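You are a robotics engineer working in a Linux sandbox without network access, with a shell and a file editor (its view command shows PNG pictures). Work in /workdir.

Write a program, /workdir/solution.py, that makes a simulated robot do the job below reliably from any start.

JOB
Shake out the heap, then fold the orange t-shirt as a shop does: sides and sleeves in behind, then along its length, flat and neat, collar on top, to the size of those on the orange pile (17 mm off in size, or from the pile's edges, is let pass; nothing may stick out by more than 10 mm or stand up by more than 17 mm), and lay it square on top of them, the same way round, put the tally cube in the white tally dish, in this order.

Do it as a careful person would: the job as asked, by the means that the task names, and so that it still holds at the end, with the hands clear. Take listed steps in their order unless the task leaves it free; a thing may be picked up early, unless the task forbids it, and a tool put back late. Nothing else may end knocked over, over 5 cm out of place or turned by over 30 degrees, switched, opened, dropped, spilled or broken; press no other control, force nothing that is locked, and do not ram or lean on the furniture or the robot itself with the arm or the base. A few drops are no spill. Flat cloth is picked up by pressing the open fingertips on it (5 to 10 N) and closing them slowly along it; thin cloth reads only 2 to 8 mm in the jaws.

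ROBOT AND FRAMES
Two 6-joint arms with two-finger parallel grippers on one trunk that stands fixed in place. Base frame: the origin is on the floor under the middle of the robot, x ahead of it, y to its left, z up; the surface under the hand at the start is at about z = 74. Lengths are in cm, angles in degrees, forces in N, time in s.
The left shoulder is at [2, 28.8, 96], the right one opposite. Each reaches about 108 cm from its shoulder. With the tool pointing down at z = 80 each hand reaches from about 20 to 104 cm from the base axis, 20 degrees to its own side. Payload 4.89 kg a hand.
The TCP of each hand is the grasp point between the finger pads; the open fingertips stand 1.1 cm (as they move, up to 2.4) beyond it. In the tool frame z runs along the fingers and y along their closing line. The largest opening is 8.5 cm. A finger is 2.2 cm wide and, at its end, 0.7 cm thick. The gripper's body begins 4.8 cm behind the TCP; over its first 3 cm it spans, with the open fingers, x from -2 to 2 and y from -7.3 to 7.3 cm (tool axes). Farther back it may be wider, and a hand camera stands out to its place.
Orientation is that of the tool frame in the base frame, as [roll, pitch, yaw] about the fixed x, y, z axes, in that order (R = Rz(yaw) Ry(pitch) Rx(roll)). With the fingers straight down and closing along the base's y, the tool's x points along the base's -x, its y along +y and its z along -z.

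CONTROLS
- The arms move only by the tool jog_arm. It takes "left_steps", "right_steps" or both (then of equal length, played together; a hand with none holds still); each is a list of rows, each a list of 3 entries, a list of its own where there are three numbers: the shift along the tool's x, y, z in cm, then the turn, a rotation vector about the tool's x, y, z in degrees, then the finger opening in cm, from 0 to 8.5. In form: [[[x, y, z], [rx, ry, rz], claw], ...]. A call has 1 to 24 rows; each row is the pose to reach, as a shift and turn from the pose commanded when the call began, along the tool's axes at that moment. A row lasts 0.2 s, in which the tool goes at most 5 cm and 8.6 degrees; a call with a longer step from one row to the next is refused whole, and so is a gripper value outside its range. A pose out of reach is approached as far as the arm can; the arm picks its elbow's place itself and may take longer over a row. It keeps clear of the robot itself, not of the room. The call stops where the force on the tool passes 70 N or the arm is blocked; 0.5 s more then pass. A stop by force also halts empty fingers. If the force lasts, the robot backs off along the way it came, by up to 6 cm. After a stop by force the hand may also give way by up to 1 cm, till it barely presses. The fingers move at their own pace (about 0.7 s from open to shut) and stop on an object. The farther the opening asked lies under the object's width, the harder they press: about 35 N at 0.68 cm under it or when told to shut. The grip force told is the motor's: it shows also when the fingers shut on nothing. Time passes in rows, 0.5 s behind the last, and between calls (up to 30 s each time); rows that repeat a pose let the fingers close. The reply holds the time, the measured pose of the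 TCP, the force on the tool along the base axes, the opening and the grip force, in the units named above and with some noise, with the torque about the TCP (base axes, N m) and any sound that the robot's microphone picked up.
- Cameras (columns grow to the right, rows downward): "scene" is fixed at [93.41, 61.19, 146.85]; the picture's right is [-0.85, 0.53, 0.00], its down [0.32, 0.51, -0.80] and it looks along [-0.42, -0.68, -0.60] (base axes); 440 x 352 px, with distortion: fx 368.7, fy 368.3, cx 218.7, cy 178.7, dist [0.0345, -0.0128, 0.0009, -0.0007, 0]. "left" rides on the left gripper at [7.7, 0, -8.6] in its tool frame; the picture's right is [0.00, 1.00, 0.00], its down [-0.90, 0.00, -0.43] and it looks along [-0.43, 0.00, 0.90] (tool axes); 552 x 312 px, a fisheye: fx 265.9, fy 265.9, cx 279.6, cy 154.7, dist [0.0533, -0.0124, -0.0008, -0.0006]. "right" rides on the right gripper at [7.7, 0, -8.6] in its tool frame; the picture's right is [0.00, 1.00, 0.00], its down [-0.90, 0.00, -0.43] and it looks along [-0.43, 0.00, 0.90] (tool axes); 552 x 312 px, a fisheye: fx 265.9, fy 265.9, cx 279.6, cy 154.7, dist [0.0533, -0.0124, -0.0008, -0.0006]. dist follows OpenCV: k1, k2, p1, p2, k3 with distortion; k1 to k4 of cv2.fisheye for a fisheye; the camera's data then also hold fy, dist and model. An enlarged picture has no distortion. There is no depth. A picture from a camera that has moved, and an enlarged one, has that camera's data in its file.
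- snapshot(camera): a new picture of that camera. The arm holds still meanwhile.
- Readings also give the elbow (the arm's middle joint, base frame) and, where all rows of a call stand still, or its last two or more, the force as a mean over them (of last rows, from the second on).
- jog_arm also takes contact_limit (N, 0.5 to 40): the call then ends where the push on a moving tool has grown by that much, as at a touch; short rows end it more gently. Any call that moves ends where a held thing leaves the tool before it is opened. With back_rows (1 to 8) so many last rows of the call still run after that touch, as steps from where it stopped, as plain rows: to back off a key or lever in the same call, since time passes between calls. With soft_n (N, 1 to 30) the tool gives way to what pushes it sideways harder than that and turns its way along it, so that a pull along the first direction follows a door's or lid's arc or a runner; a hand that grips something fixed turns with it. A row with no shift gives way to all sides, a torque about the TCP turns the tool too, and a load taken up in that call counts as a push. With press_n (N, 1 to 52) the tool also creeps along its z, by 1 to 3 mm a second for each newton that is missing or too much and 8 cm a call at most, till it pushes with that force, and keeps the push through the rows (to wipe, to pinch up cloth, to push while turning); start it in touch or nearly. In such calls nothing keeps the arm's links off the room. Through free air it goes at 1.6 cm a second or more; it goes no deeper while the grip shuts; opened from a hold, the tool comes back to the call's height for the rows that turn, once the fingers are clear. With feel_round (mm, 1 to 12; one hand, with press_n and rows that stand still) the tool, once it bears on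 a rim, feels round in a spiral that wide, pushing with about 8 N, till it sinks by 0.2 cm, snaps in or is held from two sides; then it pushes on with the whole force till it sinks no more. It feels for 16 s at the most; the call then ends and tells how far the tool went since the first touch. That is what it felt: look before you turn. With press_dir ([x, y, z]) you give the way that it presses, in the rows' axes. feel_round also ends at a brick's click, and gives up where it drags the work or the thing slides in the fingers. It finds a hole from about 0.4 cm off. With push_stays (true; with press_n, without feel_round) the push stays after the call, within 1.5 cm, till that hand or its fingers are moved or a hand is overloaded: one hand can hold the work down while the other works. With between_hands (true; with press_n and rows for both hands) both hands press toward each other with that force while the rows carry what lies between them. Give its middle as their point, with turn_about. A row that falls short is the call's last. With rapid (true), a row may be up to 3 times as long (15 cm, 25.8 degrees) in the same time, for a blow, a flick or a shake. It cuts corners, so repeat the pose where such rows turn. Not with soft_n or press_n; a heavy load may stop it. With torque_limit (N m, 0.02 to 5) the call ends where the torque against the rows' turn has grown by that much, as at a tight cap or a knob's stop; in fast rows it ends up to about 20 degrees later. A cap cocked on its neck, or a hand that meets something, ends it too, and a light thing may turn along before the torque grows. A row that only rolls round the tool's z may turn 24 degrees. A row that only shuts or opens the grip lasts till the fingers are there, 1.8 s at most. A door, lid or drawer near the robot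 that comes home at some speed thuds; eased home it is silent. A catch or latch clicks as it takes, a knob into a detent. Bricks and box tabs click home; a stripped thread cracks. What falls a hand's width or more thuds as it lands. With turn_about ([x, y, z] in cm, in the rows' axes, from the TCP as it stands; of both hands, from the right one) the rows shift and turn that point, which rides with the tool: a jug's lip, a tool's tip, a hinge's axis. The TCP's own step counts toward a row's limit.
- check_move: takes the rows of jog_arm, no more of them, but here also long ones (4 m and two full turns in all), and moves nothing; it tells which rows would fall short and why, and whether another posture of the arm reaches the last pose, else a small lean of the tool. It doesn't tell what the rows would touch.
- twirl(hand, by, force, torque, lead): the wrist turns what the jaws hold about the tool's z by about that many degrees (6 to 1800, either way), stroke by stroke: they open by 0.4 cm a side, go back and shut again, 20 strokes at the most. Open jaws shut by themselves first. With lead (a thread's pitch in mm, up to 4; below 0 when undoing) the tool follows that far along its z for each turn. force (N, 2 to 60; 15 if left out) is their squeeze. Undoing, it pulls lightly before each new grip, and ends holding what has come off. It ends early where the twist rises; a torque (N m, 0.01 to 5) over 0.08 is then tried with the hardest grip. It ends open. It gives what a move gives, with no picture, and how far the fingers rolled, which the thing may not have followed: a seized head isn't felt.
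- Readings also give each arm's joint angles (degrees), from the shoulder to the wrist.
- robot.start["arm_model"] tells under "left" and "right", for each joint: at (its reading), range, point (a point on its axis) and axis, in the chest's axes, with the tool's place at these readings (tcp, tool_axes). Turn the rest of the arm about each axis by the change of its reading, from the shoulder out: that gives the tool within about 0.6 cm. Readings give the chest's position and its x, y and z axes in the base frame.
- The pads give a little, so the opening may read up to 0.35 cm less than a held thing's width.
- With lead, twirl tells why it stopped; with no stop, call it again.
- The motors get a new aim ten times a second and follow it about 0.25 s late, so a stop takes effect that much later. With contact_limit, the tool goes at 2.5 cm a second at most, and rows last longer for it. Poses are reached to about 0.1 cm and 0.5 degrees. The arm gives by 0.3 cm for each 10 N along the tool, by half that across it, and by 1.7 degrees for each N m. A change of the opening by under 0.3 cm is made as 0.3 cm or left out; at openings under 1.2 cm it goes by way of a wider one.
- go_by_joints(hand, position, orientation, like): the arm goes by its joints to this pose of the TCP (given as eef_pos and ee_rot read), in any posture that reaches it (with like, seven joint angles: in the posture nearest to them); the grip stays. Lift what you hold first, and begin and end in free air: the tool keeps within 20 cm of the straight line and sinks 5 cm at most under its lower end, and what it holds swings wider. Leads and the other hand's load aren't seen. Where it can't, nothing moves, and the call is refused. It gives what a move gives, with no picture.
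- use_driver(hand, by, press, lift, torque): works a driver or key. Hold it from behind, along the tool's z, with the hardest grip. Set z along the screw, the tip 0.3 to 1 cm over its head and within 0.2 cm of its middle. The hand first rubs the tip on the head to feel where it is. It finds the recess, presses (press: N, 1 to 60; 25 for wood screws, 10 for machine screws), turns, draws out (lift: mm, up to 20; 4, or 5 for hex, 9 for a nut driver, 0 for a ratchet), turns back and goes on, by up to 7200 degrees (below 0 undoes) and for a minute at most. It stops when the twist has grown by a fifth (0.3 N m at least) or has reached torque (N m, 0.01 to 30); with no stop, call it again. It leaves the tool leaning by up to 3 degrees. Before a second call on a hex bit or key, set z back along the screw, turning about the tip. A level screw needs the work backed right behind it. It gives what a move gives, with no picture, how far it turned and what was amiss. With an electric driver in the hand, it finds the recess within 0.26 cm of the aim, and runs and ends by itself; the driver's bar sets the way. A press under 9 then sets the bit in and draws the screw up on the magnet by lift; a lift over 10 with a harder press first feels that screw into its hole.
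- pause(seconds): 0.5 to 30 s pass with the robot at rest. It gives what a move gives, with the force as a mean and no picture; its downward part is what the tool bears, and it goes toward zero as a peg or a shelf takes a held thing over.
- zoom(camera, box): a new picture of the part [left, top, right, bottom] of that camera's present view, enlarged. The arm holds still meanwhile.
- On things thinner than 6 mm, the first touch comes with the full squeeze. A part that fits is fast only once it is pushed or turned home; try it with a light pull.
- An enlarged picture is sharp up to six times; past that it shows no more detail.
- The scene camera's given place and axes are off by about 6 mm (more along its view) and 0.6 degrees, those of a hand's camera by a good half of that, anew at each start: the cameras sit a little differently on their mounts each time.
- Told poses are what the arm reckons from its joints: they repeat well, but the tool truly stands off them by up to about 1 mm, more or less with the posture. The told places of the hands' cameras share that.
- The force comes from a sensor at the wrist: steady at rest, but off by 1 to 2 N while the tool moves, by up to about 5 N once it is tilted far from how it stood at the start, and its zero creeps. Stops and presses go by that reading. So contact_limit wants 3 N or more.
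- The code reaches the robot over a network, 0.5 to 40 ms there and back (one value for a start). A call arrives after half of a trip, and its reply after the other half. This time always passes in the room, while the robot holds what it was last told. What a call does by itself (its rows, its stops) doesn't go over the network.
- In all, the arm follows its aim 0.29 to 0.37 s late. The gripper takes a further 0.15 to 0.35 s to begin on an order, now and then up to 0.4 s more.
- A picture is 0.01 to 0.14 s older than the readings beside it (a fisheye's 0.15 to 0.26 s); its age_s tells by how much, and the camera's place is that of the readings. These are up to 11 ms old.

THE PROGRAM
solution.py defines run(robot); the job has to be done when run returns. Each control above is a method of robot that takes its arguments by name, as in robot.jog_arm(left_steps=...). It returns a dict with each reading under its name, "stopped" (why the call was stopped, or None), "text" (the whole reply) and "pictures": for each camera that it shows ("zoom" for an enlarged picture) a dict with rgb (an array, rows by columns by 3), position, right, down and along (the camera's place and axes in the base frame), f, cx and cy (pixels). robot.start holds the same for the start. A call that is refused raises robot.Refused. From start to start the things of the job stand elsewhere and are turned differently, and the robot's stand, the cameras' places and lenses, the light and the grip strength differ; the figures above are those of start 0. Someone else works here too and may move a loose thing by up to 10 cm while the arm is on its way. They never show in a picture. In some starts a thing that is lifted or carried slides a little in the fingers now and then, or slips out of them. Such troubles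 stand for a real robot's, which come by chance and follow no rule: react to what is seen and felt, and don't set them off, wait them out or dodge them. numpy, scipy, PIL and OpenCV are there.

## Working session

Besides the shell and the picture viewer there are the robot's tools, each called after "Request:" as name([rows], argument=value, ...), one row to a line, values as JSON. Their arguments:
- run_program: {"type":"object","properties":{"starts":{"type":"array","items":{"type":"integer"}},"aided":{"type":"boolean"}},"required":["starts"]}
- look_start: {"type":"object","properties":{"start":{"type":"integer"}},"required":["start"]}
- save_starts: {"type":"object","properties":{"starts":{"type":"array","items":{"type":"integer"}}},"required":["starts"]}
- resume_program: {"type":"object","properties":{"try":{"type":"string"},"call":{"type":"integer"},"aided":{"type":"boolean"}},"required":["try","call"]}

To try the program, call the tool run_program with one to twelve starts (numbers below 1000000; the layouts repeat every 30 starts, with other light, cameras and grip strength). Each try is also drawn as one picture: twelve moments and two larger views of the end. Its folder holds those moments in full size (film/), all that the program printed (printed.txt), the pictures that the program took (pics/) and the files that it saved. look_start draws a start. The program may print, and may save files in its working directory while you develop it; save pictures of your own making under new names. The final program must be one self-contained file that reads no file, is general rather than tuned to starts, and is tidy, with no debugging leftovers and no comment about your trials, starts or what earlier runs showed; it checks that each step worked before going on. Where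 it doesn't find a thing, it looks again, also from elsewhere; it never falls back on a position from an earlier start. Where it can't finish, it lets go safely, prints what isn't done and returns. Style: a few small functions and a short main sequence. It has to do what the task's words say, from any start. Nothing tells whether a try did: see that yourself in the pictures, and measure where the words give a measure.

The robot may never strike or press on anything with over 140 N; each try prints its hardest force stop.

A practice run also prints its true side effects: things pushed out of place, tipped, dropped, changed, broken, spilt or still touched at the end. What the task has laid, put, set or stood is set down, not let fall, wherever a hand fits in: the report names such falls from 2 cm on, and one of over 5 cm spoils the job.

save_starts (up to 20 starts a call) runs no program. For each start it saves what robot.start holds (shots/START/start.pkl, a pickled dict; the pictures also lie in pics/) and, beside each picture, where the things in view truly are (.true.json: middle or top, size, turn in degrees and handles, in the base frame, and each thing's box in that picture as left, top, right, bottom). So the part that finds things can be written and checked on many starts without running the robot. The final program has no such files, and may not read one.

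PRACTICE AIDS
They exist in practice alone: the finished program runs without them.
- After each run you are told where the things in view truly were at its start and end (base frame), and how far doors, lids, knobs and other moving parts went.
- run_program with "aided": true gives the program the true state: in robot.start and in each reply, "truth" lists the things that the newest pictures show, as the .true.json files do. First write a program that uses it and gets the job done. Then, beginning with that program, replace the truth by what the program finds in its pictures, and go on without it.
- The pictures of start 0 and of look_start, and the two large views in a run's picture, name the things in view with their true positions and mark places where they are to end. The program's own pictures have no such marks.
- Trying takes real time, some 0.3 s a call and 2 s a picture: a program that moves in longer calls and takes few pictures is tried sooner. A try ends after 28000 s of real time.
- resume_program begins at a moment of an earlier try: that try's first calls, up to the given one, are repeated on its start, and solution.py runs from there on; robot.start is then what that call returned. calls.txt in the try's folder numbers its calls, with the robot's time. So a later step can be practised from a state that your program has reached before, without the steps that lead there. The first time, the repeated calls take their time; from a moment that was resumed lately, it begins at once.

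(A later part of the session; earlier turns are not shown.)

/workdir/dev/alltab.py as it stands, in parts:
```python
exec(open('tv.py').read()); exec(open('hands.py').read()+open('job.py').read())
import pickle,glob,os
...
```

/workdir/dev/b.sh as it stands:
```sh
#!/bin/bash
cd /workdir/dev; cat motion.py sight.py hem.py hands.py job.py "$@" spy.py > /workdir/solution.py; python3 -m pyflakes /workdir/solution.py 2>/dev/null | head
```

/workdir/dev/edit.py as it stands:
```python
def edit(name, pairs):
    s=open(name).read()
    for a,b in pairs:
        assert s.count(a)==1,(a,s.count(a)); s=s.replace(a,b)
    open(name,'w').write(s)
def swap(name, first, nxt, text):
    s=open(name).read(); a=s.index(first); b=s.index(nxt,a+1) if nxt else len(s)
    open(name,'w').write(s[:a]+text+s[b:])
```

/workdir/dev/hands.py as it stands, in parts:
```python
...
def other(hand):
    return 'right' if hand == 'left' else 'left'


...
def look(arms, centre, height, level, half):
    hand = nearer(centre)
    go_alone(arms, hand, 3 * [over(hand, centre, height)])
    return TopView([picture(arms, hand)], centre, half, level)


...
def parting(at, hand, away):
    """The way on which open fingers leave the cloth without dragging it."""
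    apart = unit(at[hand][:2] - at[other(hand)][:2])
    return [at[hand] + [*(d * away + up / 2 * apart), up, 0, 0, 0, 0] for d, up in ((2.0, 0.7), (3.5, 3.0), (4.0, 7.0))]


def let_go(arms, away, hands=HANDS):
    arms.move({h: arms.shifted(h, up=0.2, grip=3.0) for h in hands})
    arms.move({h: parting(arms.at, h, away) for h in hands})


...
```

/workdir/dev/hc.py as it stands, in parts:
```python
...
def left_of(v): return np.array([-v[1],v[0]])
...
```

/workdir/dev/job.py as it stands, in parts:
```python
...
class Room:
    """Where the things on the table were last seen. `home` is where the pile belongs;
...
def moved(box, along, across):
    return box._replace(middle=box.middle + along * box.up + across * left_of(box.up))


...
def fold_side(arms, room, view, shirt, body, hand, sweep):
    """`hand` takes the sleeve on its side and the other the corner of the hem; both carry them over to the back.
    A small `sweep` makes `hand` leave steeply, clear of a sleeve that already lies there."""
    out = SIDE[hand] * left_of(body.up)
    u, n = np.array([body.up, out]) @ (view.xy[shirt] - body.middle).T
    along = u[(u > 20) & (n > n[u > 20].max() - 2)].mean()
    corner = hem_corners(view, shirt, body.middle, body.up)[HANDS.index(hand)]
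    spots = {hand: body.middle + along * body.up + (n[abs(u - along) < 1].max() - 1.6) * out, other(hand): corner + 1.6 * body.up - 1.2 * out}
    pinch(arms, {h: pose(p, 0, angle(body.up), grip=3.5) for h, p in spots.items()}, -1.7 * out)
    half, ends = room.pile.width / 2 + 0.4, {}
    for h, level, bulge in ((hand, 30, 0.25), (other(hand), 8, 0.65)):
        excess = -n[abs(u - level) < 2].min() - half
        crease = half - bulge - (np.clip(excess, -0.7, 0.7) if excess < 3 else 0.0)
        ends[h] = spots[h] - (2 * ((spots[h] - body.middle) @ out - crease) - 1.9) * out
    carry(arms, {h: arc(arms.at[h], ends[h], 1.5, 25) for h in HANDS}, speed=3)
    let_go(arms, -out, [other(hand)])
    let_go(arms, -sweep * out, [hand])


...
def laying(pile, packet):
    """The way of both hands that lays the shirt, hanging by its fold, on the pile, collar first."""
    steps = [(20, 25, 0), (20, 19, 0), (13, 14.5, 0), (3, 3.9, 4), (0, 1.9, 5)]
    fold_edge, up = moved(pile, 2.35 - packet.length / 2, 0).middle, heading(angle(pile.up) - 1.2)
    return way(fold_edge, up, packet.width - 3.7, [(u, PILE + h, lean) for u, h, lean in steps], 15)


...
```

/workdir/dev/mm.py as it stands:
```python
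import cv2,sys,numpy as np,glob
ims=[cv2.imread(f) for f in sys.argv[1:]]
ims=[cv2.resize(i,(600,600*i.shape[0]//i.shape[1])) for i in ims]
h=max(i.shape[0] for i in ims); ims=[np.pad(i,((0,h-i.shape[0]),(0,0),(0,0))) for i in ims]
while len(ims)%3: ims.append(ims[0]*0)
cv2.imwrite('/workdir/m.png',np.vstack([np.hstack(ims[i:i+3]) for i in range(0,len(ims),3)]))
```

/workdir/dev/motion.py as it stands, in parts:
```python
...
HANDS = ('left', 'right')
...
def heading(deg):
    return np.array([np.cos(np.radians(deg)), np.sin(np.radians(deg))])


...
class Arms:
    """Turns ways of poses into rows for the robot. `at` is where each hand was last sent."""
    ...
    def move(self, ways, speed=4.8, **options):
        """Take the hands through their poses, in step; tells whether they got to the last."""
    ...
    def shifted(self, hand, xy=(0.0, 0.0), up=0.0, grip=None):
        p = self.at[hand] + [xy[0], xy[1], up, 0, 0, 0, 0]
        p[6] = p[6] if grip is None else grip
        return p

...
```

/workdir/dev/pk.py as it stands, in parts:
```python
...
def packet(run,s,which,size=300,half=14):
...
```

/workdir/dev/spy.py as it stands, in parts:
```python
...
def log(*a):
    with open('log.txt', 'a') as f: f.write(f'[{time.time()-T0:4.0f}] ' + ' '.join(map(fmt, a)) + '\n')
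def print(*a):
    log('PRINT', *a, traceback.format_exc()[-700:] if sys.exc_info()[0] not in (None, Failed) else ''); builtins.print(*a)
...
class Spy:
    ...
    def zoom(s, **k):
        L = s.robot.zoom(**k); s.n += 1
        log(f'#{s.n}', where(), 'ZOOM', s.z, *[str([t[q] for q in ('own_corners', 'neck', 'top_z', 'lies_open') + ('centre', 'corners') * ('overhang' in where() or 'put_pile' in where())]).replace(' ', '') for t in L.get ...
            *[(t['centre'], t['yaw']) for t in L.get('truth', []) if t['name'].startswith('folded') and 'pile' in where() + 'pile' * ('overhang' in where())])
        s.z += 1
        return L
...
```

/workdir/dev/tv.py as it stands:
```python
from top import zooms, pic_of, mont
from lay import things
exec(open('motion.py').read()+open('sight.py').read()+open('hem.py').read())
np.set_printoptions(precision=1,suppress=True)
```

View /workdir/m.png

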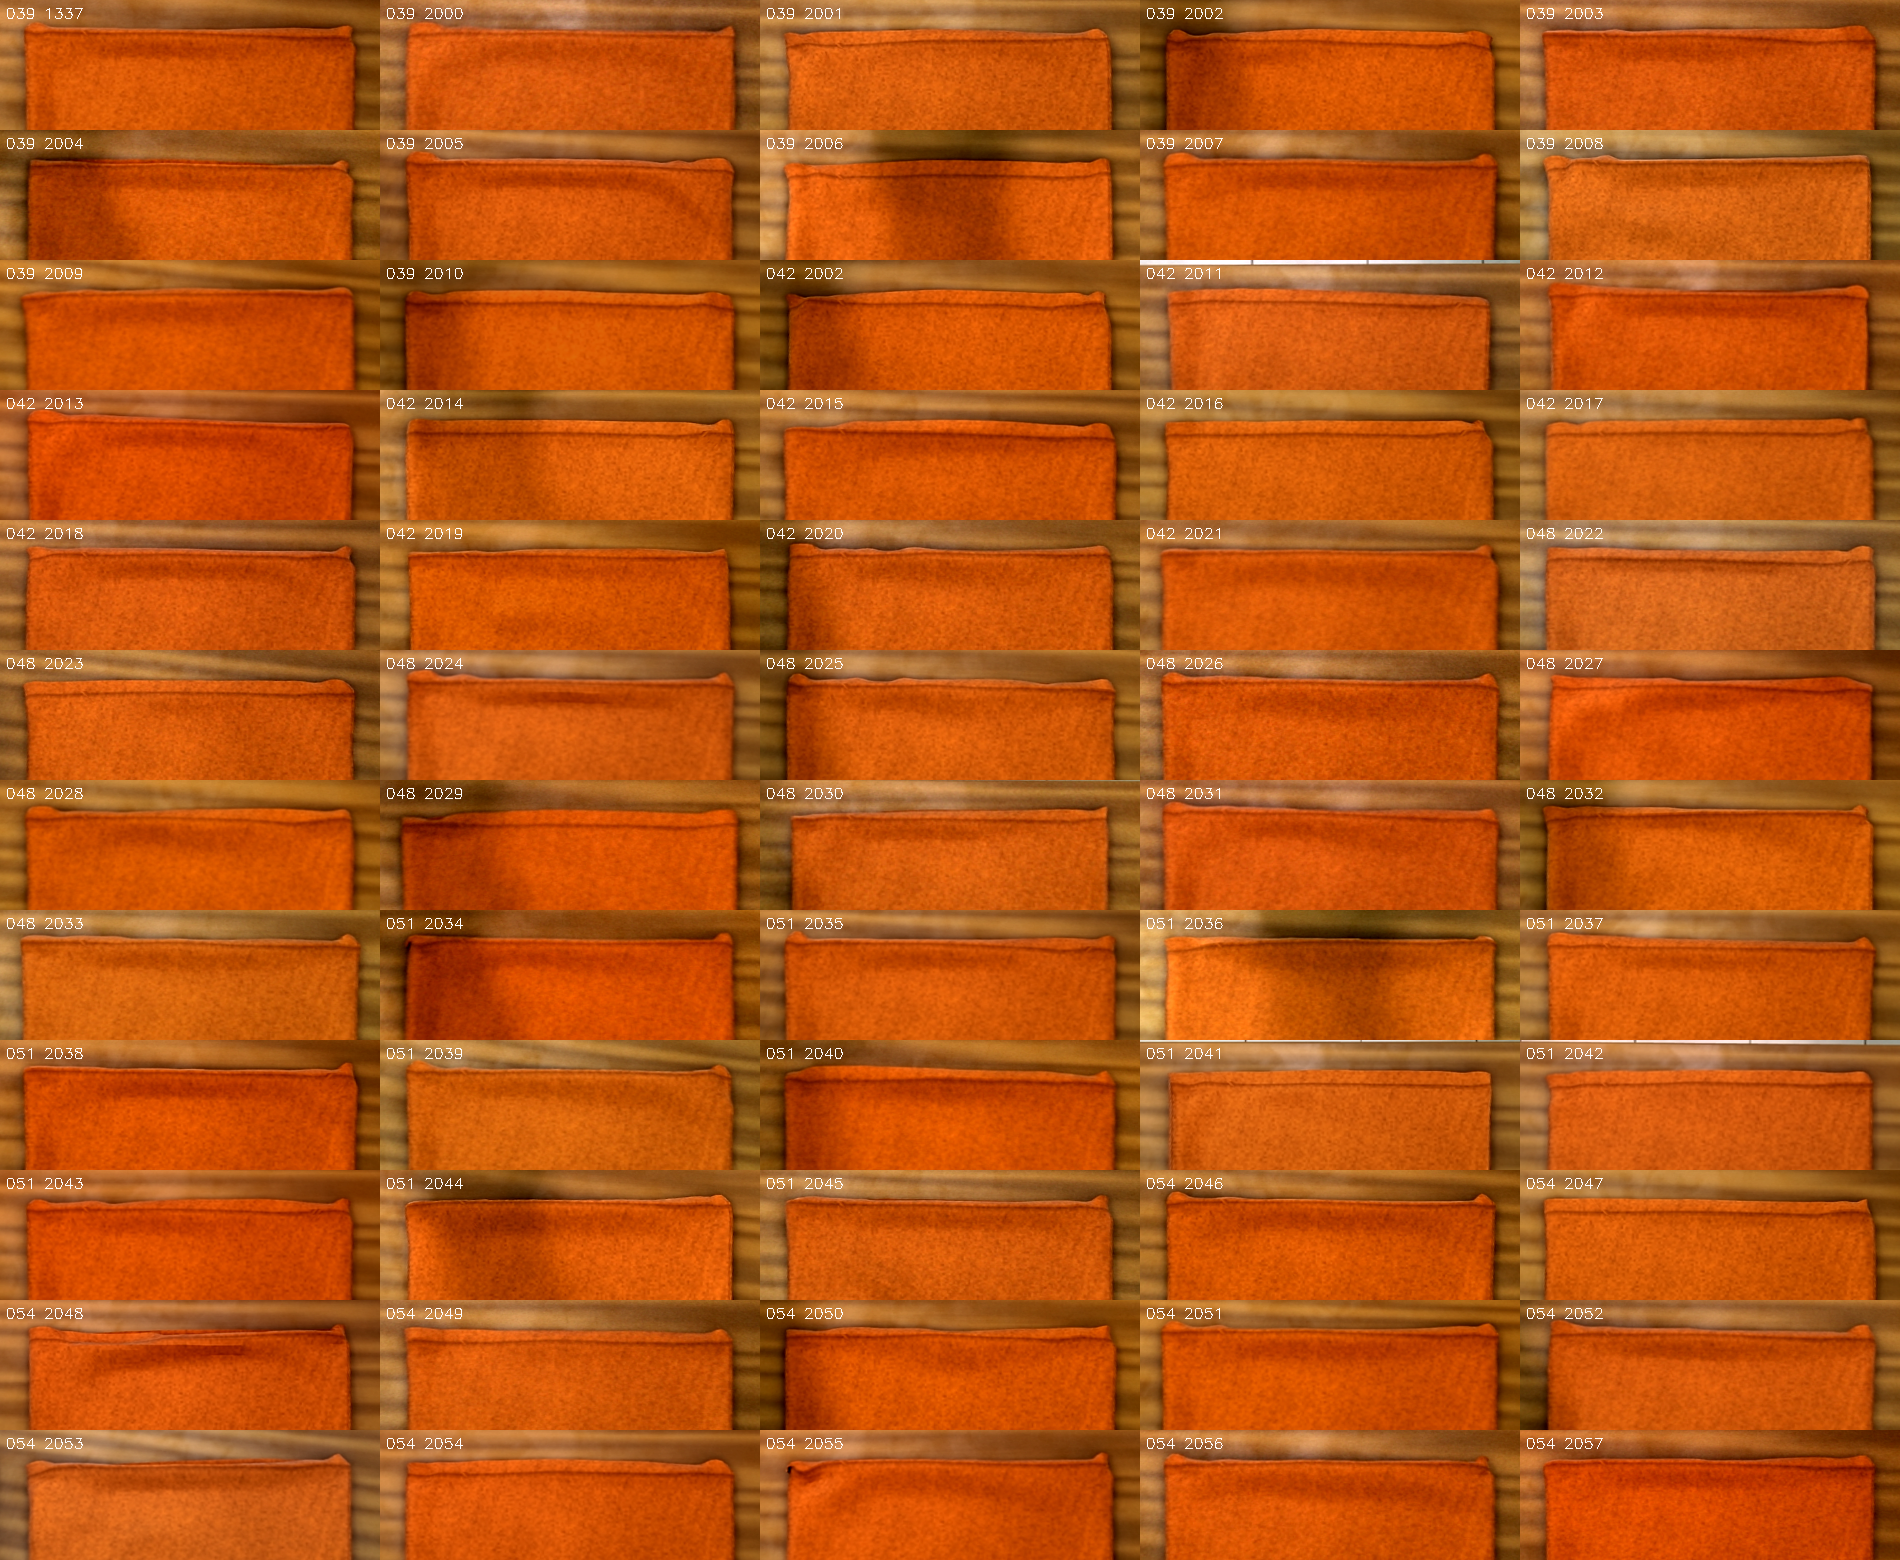

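```bash
cd /workdir/dev; cat > e14.py <<'E'

def run(robot):
    arms = Arms(robot); room = Room(arms)
    for h in HANDS: arms.at[h][6] = 0
    up = heading(arms.at['left'][3]); out = -left_of(up); log(arms.at['left'], arms.at['right'])
    def near():
        robot.zoom(camera='left', box=[100, 50, 460, 312])
        sc = robot.start['pictures']['scene'] if 'scene' in robot.start.get('pictures', {}) else None
        robot.zoom(camera='scene', box=[90, 110, 250, 238])
    near()
    arms.move({'left': arms.shifted('left', up=0.2, grip=3.0)}); near()
    for p in parting(arms.at, 'left', -out):
        arms.move({'left': p}); near()
    let_go(arms, -0.35 * out, ['right']); near()
    look(arms, arms.at['right'][:2] - 12 * up, 36, 0.4, 36)
E
./b.sh e14.py
```

```text
(no output)
```

Request:
resume_program(try="054_start2053", call=82)

```text
start 2053: the program ran to its end; ended at 202 s after 21 calls; force stops 0; side effects: child tee pile was pushed out of place; picture: runs/055_start2053/film.png
truly, at the start (base frame, cm): orange t-shirt middle [70.1, 59.1, 77.2], its own corners (two of the hem, then the upper outer ends) [[77.9, 57.6, 74.1], [70.7, 58.5, 74.1], [67.7, 69.8, 74.1], [73.6, 50.3, 74.1]], the middle of its top edge [62.5, 63.2, 74.5], 21% lying open; tally cube middle [64.1, 88.2, 75.2], turned 99.0 degrees; white tally dish top [84.1, -9.0, 74.3], turned 17.0 degrees; folded orange t-shirt middle [71.6, 12.3, 77.1], turned -90.0 degrees; folded orange t-shirt middle [72.6, 12.6, 75.0], turned -93.0 degrees; white tally dish middle [84.1, -9.0, 75.7], turned 17.0 degrees
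truly, at the end (base frame, cm): orange t-shirt middle [68.7, 25.4, 75.0], its own corners (two of the hem, then the upper outer ends) [[49.8, 19.8, 74.7], [47.3, 31.5, 75.4], [74.7, 29.4, 76.4], [79.6, 21.9, 76.4]], the middle of its top edge [87.2, 26.8, 74.2], 47% lying open; tally cube middle [64.1, 88.2, 75.2], turned 99.0 degrees; white tally dish top [84.1, -9.0, 74.3], turned 17.0 degrees; folded orange t-shirt middle [60.8, -6.4, 77.1], turned -90.0 degrees; folded orange t-shirt middle [61.7, -6.4, 75.0], turned -94.0 degrees
```

```bash
cd /workdir/dev; cat ../runs/055_start2053/log.txt; python3 - <<'E'
import cv2,glob,numpy as np
fs=sorted(glob.glob('/workdir/runs/055_start2053/pics/*zoom.png')); print([f[-12:] for f in fs])
ims=[cv2.resize(cv2.imread(f),(470,360)) for f in fs[-13:]]
ims=ims[0:12:2]+[ims[12]]+[ims[0]*0]+ims[1:12:2]
while len(ims)%4: ims.append(ims[0]*0)
cv2.imwrite('/workdir/m.png',np.vstack([np.hstack(ims[i:i+4]) for i in range(0,len(ims),4)]))
E
```

```text
[ 981] [52.57, 19.29, 1.39, 5.16, 2.45, -24.88, 0.0] [79.83, 23.77, 1.65, 5.16, 29.49, -0.63, 0.0]
[ 984] #1 near ZOOM 0
[ 987] #2 near ZOOM 1
[1015] #3  t 189.6 l [52.6, 19.2, 1.6, 5.2, 2.4, -24.8] F[1.0, -1.4, 0.3] w2.95 
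[1018] #4 near ZOOM 2
[1020] #5 near ZOOM 3
[1033] #6  t 190.5 l [52.0, 21.2, 2.3, 5.1, 2.5, -24.9] F[1.4, -1.3, -0.3] w2.95 
[1035] #7 near ZOOM 4
[1037] #8 near ZOOM 5
[1048] #9  t 191.5 l [50.7, 22.5, 4.5, 5.1, 2.5, -24.9] F[1.6, -1.4, 0.1] w2.95 
[1050] #10 near ZOOM 6
[1052] #11 near ZOOM 7
[1062] #12  t 192.4 l [48.7, 22.7, 8.5, 5.1, 2.6, -24.8] F[1.5, -1.6, -0.2] w2.95 
[1064] #13 near ZOOM 8
[1066] #14 near ZOOM 9
[1081] #15 let_go t 194.0 r [79.8, 23.8, 1.8, 5.2, 29.4, -0.6] F[-0.9, 0.1, 0.8] w3.0 
[1095] #16 let_go t 195.3 r [83.3, 25.3, 8.8, 4.7, 37.3, 6.2] F[-1.7, 0.0, 1.0] w3.0 
[1097] #17 near ZOOM 10
[1098] #18 near ZOOM 11
[1118] #19  t 200.8 l [78.9, 24.1, 36.0, -0.1, 0.2, -0.2] F[-0.3, -0.9, 0.1] w8.48 r [37.9, -15.1, 25.0, 44.7, -0.1, 0.1] F[0.4, 0.0, 0.1] w4.0 
[1120] #20  t 201.7 l [78.9, 24.1, 36.0, -0.1, 0.3, -0.2] F[-0.4, -0.4, 0.0] w8.48 r [38.0, -15.3, 25.1, 44.8, -0.1, 0.1] F[-0.3, 0.5, -0.4] w4.0 
[1122] #21  ZOOM 12
['107_zoom.png', '108_zoom.png', '111_zoom.png', '112_zoom.png', '114_zoom.png', '115_zoom.png', '117_zoom.png', '118_zoom.png', '120_zoom.png', '121_zoom.png', '124_zoom.png', '125_zoom.png', '129_zoom.png']
```

View /workdir/m.png

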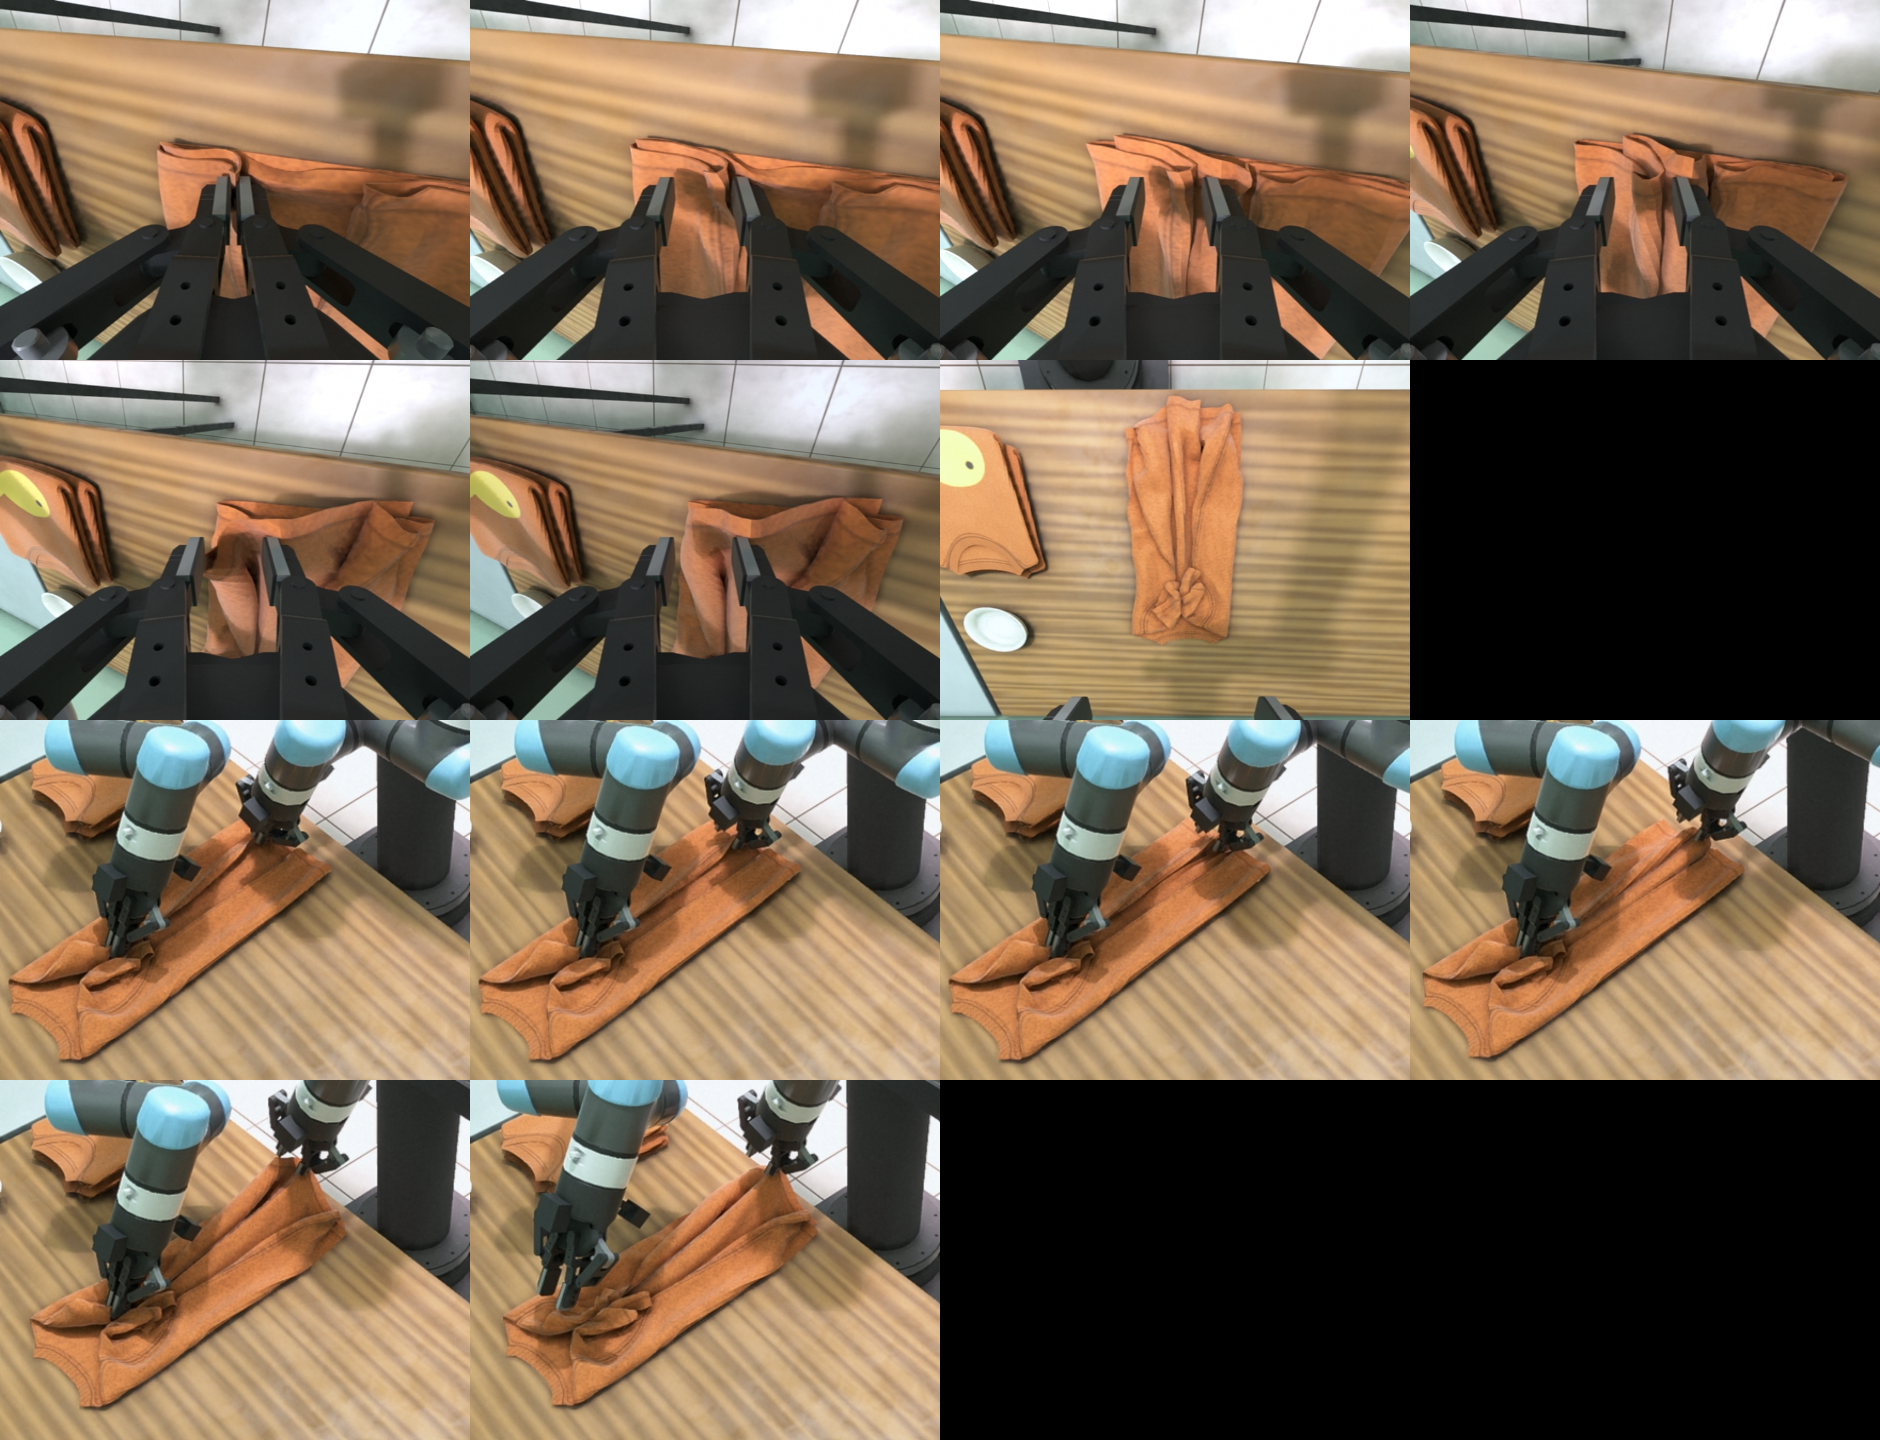

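```bash
cd /workdir/dev; cat > e15.py <<'E'

RISE, SWEEP = 0.2, 0.35
def run(robot):
    arms = Arms(robot); room = Room(arms)
    for h in HANDS: arms.at[h][6] = 0
    up = heading(arms.at['left'][3]); out = -left_of(up); log(arms.at['left'], arms.at['right'])
    arms.move({'left': arms.shifted('left', up=RISE, grip=3.0)})
    arms.move({'left': parting(arms.at, 'left', -SWEEP * out)})
    robot.zoom(camera='left', box=[100, 50, 460, 312])
    robot.zoom(camera='scene', box=[90, 110, 250, 238])
E
./b.sh e15.py
```

```text
(no output)
```

Request:
resume_program(try="054_start2053", call=82)

```text
start 2053: the program ran to its end; ended at 191 s after 4 calls; force stops 0; side effects: child tee pile was pushed out of place; child tee is still touched; picture: runs/056_start2053/film.png
truly, at the start (base frame, cm): orange t-shirt middle [70.1, 59.1, 77.2], its own corners (two of the hem, then the upper outer ends) [[77.9, 57.6, 74.1], [70.7, 58.5, 74.1], [67.7, 69.8, 74.1], [73.6, 50.3, 74.1]], the middle of its top edge [62.5, 63.2, 74.5], 21% lying open; tally cube middle [64.1, 88.2, 75.2], turned 99.0 degrees; white tally dish top [84.1, -9.0, 74.3], turned 17.0 degrees; folded orange t-shirt middle [71.6, 12.3, 77.1], turned -90.0 degrees; folded orange t-shirt middle [72.6, 12.6, 75.0], turned -93.0 degrees; white tally dish middle [84.1, -9.0, 75.7], turned 17.0 degrees
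truly, at the end (base frame, cm): orange t-shirt middle [70.5, 25.0, 75.5], its own corners (two of the hem, then the upper outer ends) [[52.3, 19.2, 80.6], [47.9, 29.8, 75.0], [76.4, 28.2, 76.8], [81.4, 21.8, 76.6]], the middle of its top edge [89.3, 27.5, 74.2], 49% lying open; tally cube middle [64.1, 88.2, 75.2], turned 99.0 degrees; white tally dish top [84.1, -9.0, 74.3], turned 17.0 degrees; folded orange t-shirt middle [60.8, -6.4, 77.1], turned -90.0 degrees; folded orange t-shirt middle [61.7, -6.4, 75.0], turned -94.0 degrees; white tally dish middle [84.1, -9.0, 75.7], turned 17.0 degrees
```

```bash
cd /workdir/dev; sed -i 's/^RISE, SWEEP = .*/RISE, SWEEP = 0.8, 1.0/' e15.py; ./b.sh e15.py
```

```text
(no output)
```

Request:
resume_program(try="054_start2053", call=82)

```text
start 2053: the program ran to its end; ended at 191 s after 4 calls; force stops 0; side effects: child tee pile was pushed out of place; child tee is still touched; picture: runs/057_start2053/film.png
truly, at the start (base frame, cm): orange t-shirt middle [70.1, 59.1, 77.2], its own corners (two of the hem, then the upper outer ends) [[77.9, 57.6, 74.1], [70.7, 58.5, 74.1], [67.7, 69.8, 74.1], [73.6, 50.3, 74.1]], the middle of its top edge [62.5, 63.2, 74.5], 21% lying open; tally cube middle [64.1, 88.2, 75.2], turned 99.0 degrees; white tally dish top [84.1, -9.0, 74.3], turned 17.0 degrees; folded orange t-shirt middle [71.6, 12.3, 77.1], turned -90.0 degrees; folded orange t-shirt middle [72.6, 12.6, 75.0], turned -93.0 degrees; white tally dish middle [84.1, -9.0, 75.7], turned 17.0 degrees
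truly, at the end (base frame, cm): orange t-shirt middle [72.6, 24.5, 74.8], its own corners (two of the hem, then the upper outer ends) [[51.1, 19.7, 76.2], [50.0, 25.4, 75.9], [79.4, 28.1, 76.6], [81.9, 21.8, 76.3]], the middle of its top edge [92.4, 26.9, 74.2], 50% lying open; tally cube middle [64.1, 88.2, 75.2], turned 99.0 degrees; white tally dish top [84.1, -9.0, 74.3], turned 17.0 degrees; white tally dish middle [84.1, -9.0, 75.7], turned 17.0 degrees; folded orange t-shirt middle [60.8, -6.4, 77.1], turned -90.0 degrees; folded orange t-shirt middle [61.7, -6.4, 75.0], turned -94.0 degrees
```

```bash
cd /workdir/dev; sed -i 's/^RISE, SWEEP = .*/RISE, SWEEP = 0.8, 0.5/' e15.py; ./b.sh e15.py
```

```text
(no output)
```

Request:
resume_program(try="054_start2053", call=82)

```text
start 2053: the program ran to its end; ended at 191 s after 4 calls; force stops 0; side effects: child tee pile was pushed out of place; child tee is still touched; picture: runs/058_start2053/film.png
truly, at the start (base frame, cm): orange t-shirt middle [70.1, 59.1, 77.2], its own corners (two of the hem, then the upper outer ends) [[77.9, 57.6, 74.1], [70.7, 58.5, 74.1], [67.7, 69.8, 74.1], [73.6, 50.3, 74.1]], the middle of its top edge [62.5, 63.2, 74.5], 21% lying open; tally cube middle [64.1, 88.2, 75.2], turned 99.0 degrees; white tally dish top [84.1, -9.0, 74.3], turned 17.0 degrees; folded orange t-shirt middle [71.6, 12.3, 77.1], turned -90.0 degrees; folded orange t-shirt middle [72.6, 12.6, 75.0], turned -93.0 degrees; white tally dish middle [84.1, -9.0, 75.7], turned 17.0 degrees
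truly, at the end (base frame, cm): orange t-shirt middle [72.6, 24.5, 74.8], its own corners (two of the hem, then the upper outer ends) [[51.1, 19.7, 76.0], [50.0, 25.4, 75.8], [79.4, 28.1, 76.6], [81.9, 21.8, 76.3]], the middle of its top edge [92.4, 26.9, 74.2], 50% lying open; tally cube middle [64.1, 88.2, 75.2], turned 99.0 degrees; white tally dish top [84.1, -9.0, 74.3], turned 17.0 degrees; folded orange t-shirt middle [60.8, -6.4, 77.1], turned -90.0 degrees; folded orange t-shirt middle [61.7, -6.4, 75.0], turned -94.0 degrees; white tally dish middle [84.1, -9.0, 75.7], turned 17.0 degrees
```

```bash
cd /workdir/dev; python3 mm.py $(for r in 056 057 058; do ls ../runs/${r}_start2053/pics/*zoom.png | tail -2 | head -1; done; for r in 056 057 058; do ls ../runs/${r}_start2053/pics/*zoom.png | tail -1; done)
```

```text
(no output)
```

View /workdir/m.png

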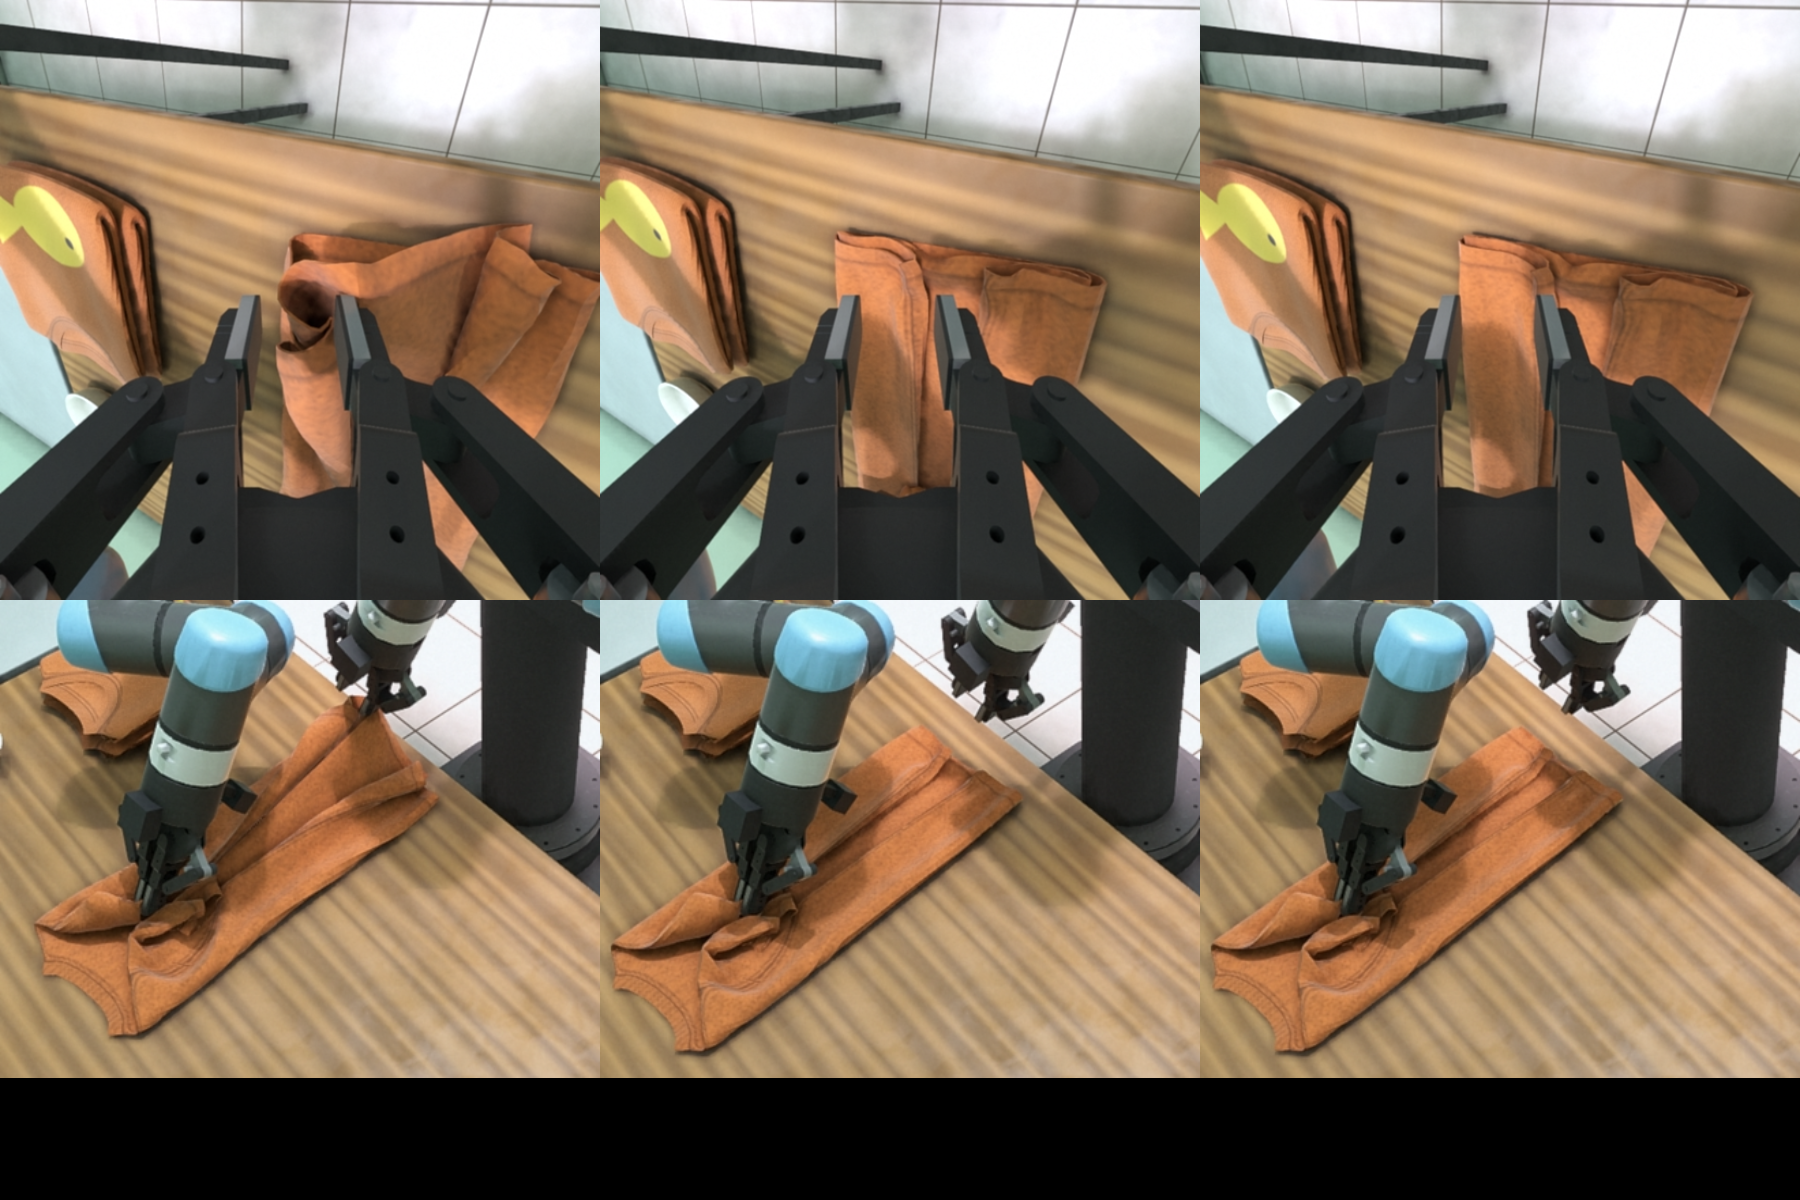

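```bash
cd /workdir/dev; cat > /tmp/e.py <<'E'
from edit import *
edit('hands.py', [("""def let_go(arms, away, hands=HANDS):
    arms.move({h: arms.shifted(h, up=0.2, grip=3.0) for h in hands})""",
'''def let_go(arms, away, hands=HANDS, rise=0.2):
    """Open the fingers and leave; `rise` keeps the lower finger of a leaning hand out of the cloth beneath."""
    arms.move({h: arms.shifted(h, up=rise, grip=3.0) for h in hands})''')])
edit('job.py', [("let_go(arms, -out, [other(hand)])", "let_go(arms, -out, [other(hand)], 0.8)")])
E
PYTHONPATH=. python3 /tmp/e.py; cat un.py; python3 un.py 048; python3 un.py 051
```

```text
# look at the results of tries without the spy: last view straight down on the pile, with the outline of the pile as it was seen before stacking
exec(open('tv.py').read())
import glob,sys
ims=[]
for d in sorted(glob.glob(f'/workdir/runs/{sys.argv[1]}_start*')):
    if len(sys.argv)>2 and d.split('start')[1] not in sys.argv[2:]: continue
    zs=sorted(glob.glob(d+'/pics/*zoom.png')); seen=[]
    for z in zs[8:]:
        p=pic_of(z); c=np.array(p['position'][:2])
        if not 74+39<p['position'][2]<74+44.5: continue
        b=find_pile(TopView([p],c,28,4.2))
        if b is not None and np.linalg.norm(b.middle-c)<9: seen.append((z,p,b))
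    # the first view in which the top has grown is the one after stacking
    k=next((i for i in range(1,len(seen)) if seen[i][2].width>seen[0][2].width+0.7),None)
    if k is None: print(d,'no stack seen'); continue
    pile=seen[k-1][2]; k0=k
    while k+1<len(seen) and np.linalg.norm(np.subtract(seen[k+1][1]['position'],seen[k0][1]['position']))<0.8: k+=1
    p=seen[k][1]
    res=0.08; g=np.arange(-16,16,res); U,N=np.meshgrid(-g,-g,indexing='ij')
    xy=pile.middle+U[...,None]*pile.up+N[...,None]*left_of(pile.up)
    ray=np.dstack([xy,np.full(U.shape,74+5.5)])-p['position']; s=p['f']/(ray@p['along'])
    im=cv2.remap(p['rgb'],np.float32(ray@p['right']*s+p['cx']),np.float32(ray@p['down']*s+p['cy']),cv2.INTER_LINEAR)[:,:,::-1].copy()
    px=lambda u,n:(int((16-n)/res),int((16-u)/res))
    cv2.rectangle(im,px(11.45,9.45),px(-11.45,-9.45),(255,255,255),1)
    v=TopView([p],pile.middle,28,5.5); t=find_pile(v); o=t.middle-pile.middle
    m=max(v.cloths(),key=lambda m:v.sample(m.astype(float),pile.middle[None])[0]); ol=v.outline(m)-pile.middle
    u,n=ol@pile.up,ol@left_of(pile.up)
    print(d[-14:],f'size {t.length:.1f} x {t.width:.1f}  off {o@pile.up:.1f} {o@left_of(pile.up):.1f}  turn {wrap(angle(t.up)-angle(pile.up)):.1f}  u {u.min():.1f}..{u.max():.1f} n {n.min():.1f}..{n.max():.1f}  out {abs((view_ol:=v.outline(m)-t.middle)@left_of(t.up)).max()-t.width/2:.1f} tucks {k-k0}')
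    cv2.putText(im,d.split('start')[1],(5,18),0,0.6,(255,255,255),2); ims.append(im)
while len(ims)%4: ims.append(ims[0]*0)
cv2.imwrite('/workdir/m.png',np.vstack([np.hstack(ims[i:i+4]) for i in range(0,len(ims),4)]))
/048_start2022 size 23.3 x 18.1  off 0.2 -0.4  turn -1.7  u -11.5..12.1 n -10.2..8.9  out 0.6 tucks 0
/048_start2023 size 22.9 x 19.4  off -0.0 -0.8  turn -5.4  u -11.2..11.3 n -11.7..9.0  out 0.7 tucks 0
/048_start2024 size 23.1 x 18.0  off -0.1 0.0  turn -0.9  u -11.8..11.7 n -9.6..9.3  out 0.5 tucks 0
/048_start2025 size 23.1 x 17.9  off 0.2 -0.1  turn 0.9  u -11.4..12.1 n -9.6..9.1  out 0.6 tucks 0
/048_start2026 size 23.8 x 18.9  off 0.1 0.0  turn -2.1  u -12.0..12.0 n -10.0..9.8  out 0.5 tucks 0
/048_start2027 size 24.3 x 19.1  off -0.4 0.2  turn 1.5  u -12.6..12.1 n -10.0..10.0  out 0.6 tucks 0
/048_start2028 size 24.4 x 18.3  off -0.7 0.4  turn 2.5  u -12.9..11.8 n -9.5..9.9  out 0.4 tucks 0
/048_start2029 size 23.6 x 18.9  off -0.3 -0.2  turn -0.6  u -12.1..11.7 n -10.1..9.6  out 0.4 tucks 0
/048_start2030 size 23.1 x 18.2  off -0.2 -0.0  turn 0.9  u -11.7..11.5 n -9.4..9.6  out 0.4 tucks 0
/048_start2031 size 23.2 x 18.3  off 0.1 -0.6  turn -5.6  u -11.7..11.3 n -10.5..9.3  out 0.6 tucks 0
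/048_start2032 size 22.9 x 18.3  off -0.4 -0.1  turn -0.0  u -11.9..11.2 n -9.7..9.5  out 0.4 tucks 0
/048_start2033 size 23.5 x 18.4  off -0.2 -0.0  turn -1.3  u -12.0..11.6 n -9.7..9.5  out 0.4 tucks 0
/051_start2034 size 23.5 x 18.2  off -0.0 -0.4  turn -1.1  u -11.8..11.7 n -10.1..9.0  out 0.5 tucks 0
/051_start2035 size 24.2 x 18.0  off 0.1 0.9  turn 2.8  u -11.9..12.6 n -9.0..10.3  out 0.7 tucks 3
/051_start2036 size 24.4 x 18.3  off -0.2 0.2  turn 1.8  u -12.5..12.0 n -9.4..9.7  out 0.4 tucks 0
/051_start2037 size 22.5 x 18.3  off -0.2 -0.3  turn -0.3  u -11.5..11.2 n -9.8..9.3  out 0.4 tucks 0
/051_start2038 size 23.3 x 18.5  off -0.0 0.1  turn 2.2  u -11.7..11.9 n -9.5..9.8  out 0.4 tucks 0
/051_start2039 size 22.9 x 17.5  off 0.2 -0.4  turn -1.4  u -11.5..11.7 n -9.5..8.7  out 0.4 tucks 0
/051_start2040 size 23.2 x 18.2  off -0.4 0.3  turn 1.6  u -12.1..11.6 n -9.1..10.1  out 0.5 tucks 0
/051_start2041 size 23.5 x 18.4  off 0.2 -0.6  turn -0.1  u -11.6..12.1 n -10.2..9.1  out 0.6 tucks 0
/051_start2042 size 23.8 x 19.3  off 0.1 -0.4  turn -1.6  u -12.0..12.3 n -10.4..9.5  out 0.4 tucks 1
/051_start2043 size 22.9 x 17.8  off -0.2 -0.1  turn -1.8  u -11.8..11.3 n -9.5..9.2  out 0.4 tucks 0
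/051_start2044 size 22.6 x 17.7  off -0.2 -0.1  turn 5.2  u -11.4..11.6 n -9.4..9.7  out 0.4 tucks 0
/051_start2045 size 23.9 x 18.1  off -0.2 -0.1  turn -0.2  u -12.2..11.8 n -9.4..9.3  out 0.3 tucks 0
```

```bash
cd /workdir/dev; cat > /tmp/e.py <<'E'
from edit import *
edit('job.py', [("moved(pile, 2.35 - packet.length / 2, 0).middle", "moved(pile, 2.35 - packet.length / 2, 0.2).middle")])
E
PYTHONPATH=. python3 /tmp/e.py; cat motion.py sight.py hem.py hands.py job.py > ../solution.py; cp ../solution.py final_v6.py; diff final_v5.py final_v6.py; python3 -c "import ast;ast.parse(open('/workdir/solution.py').read())"
```

```text
479,480c479,481
< def let_go(arms, away, hands=HANDS):
<     arms.move({h: arms.shifted(h, up=0.2, grip=3.0) for h in hands})
---
> def let_go(arms, away, hands=HANDS, rise=0.2):
>     """Open the fingers and leave; `rise` keeps the lower finger of a leaning hand out of the cloth beneath."""
>     arms.move({h: arms.shifted(h, up=rise, grip=3.0) for h in hands})
790c791
<     let_go(arms, -out, [other(hand)])
---
>     let_go(arms, -out, [other(hand)], 0.8)
826c827
<     fold_edge, up = moved(pile, 2.35 - packet.length / 2, 0).middle, heading(angle(pile.up) - 1.2)
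---
>     fold_edge, up = moved(pile, 2.35 - packet.length / 2, 0.2).middle, heading(angle(pile.up) - 1.2)
```

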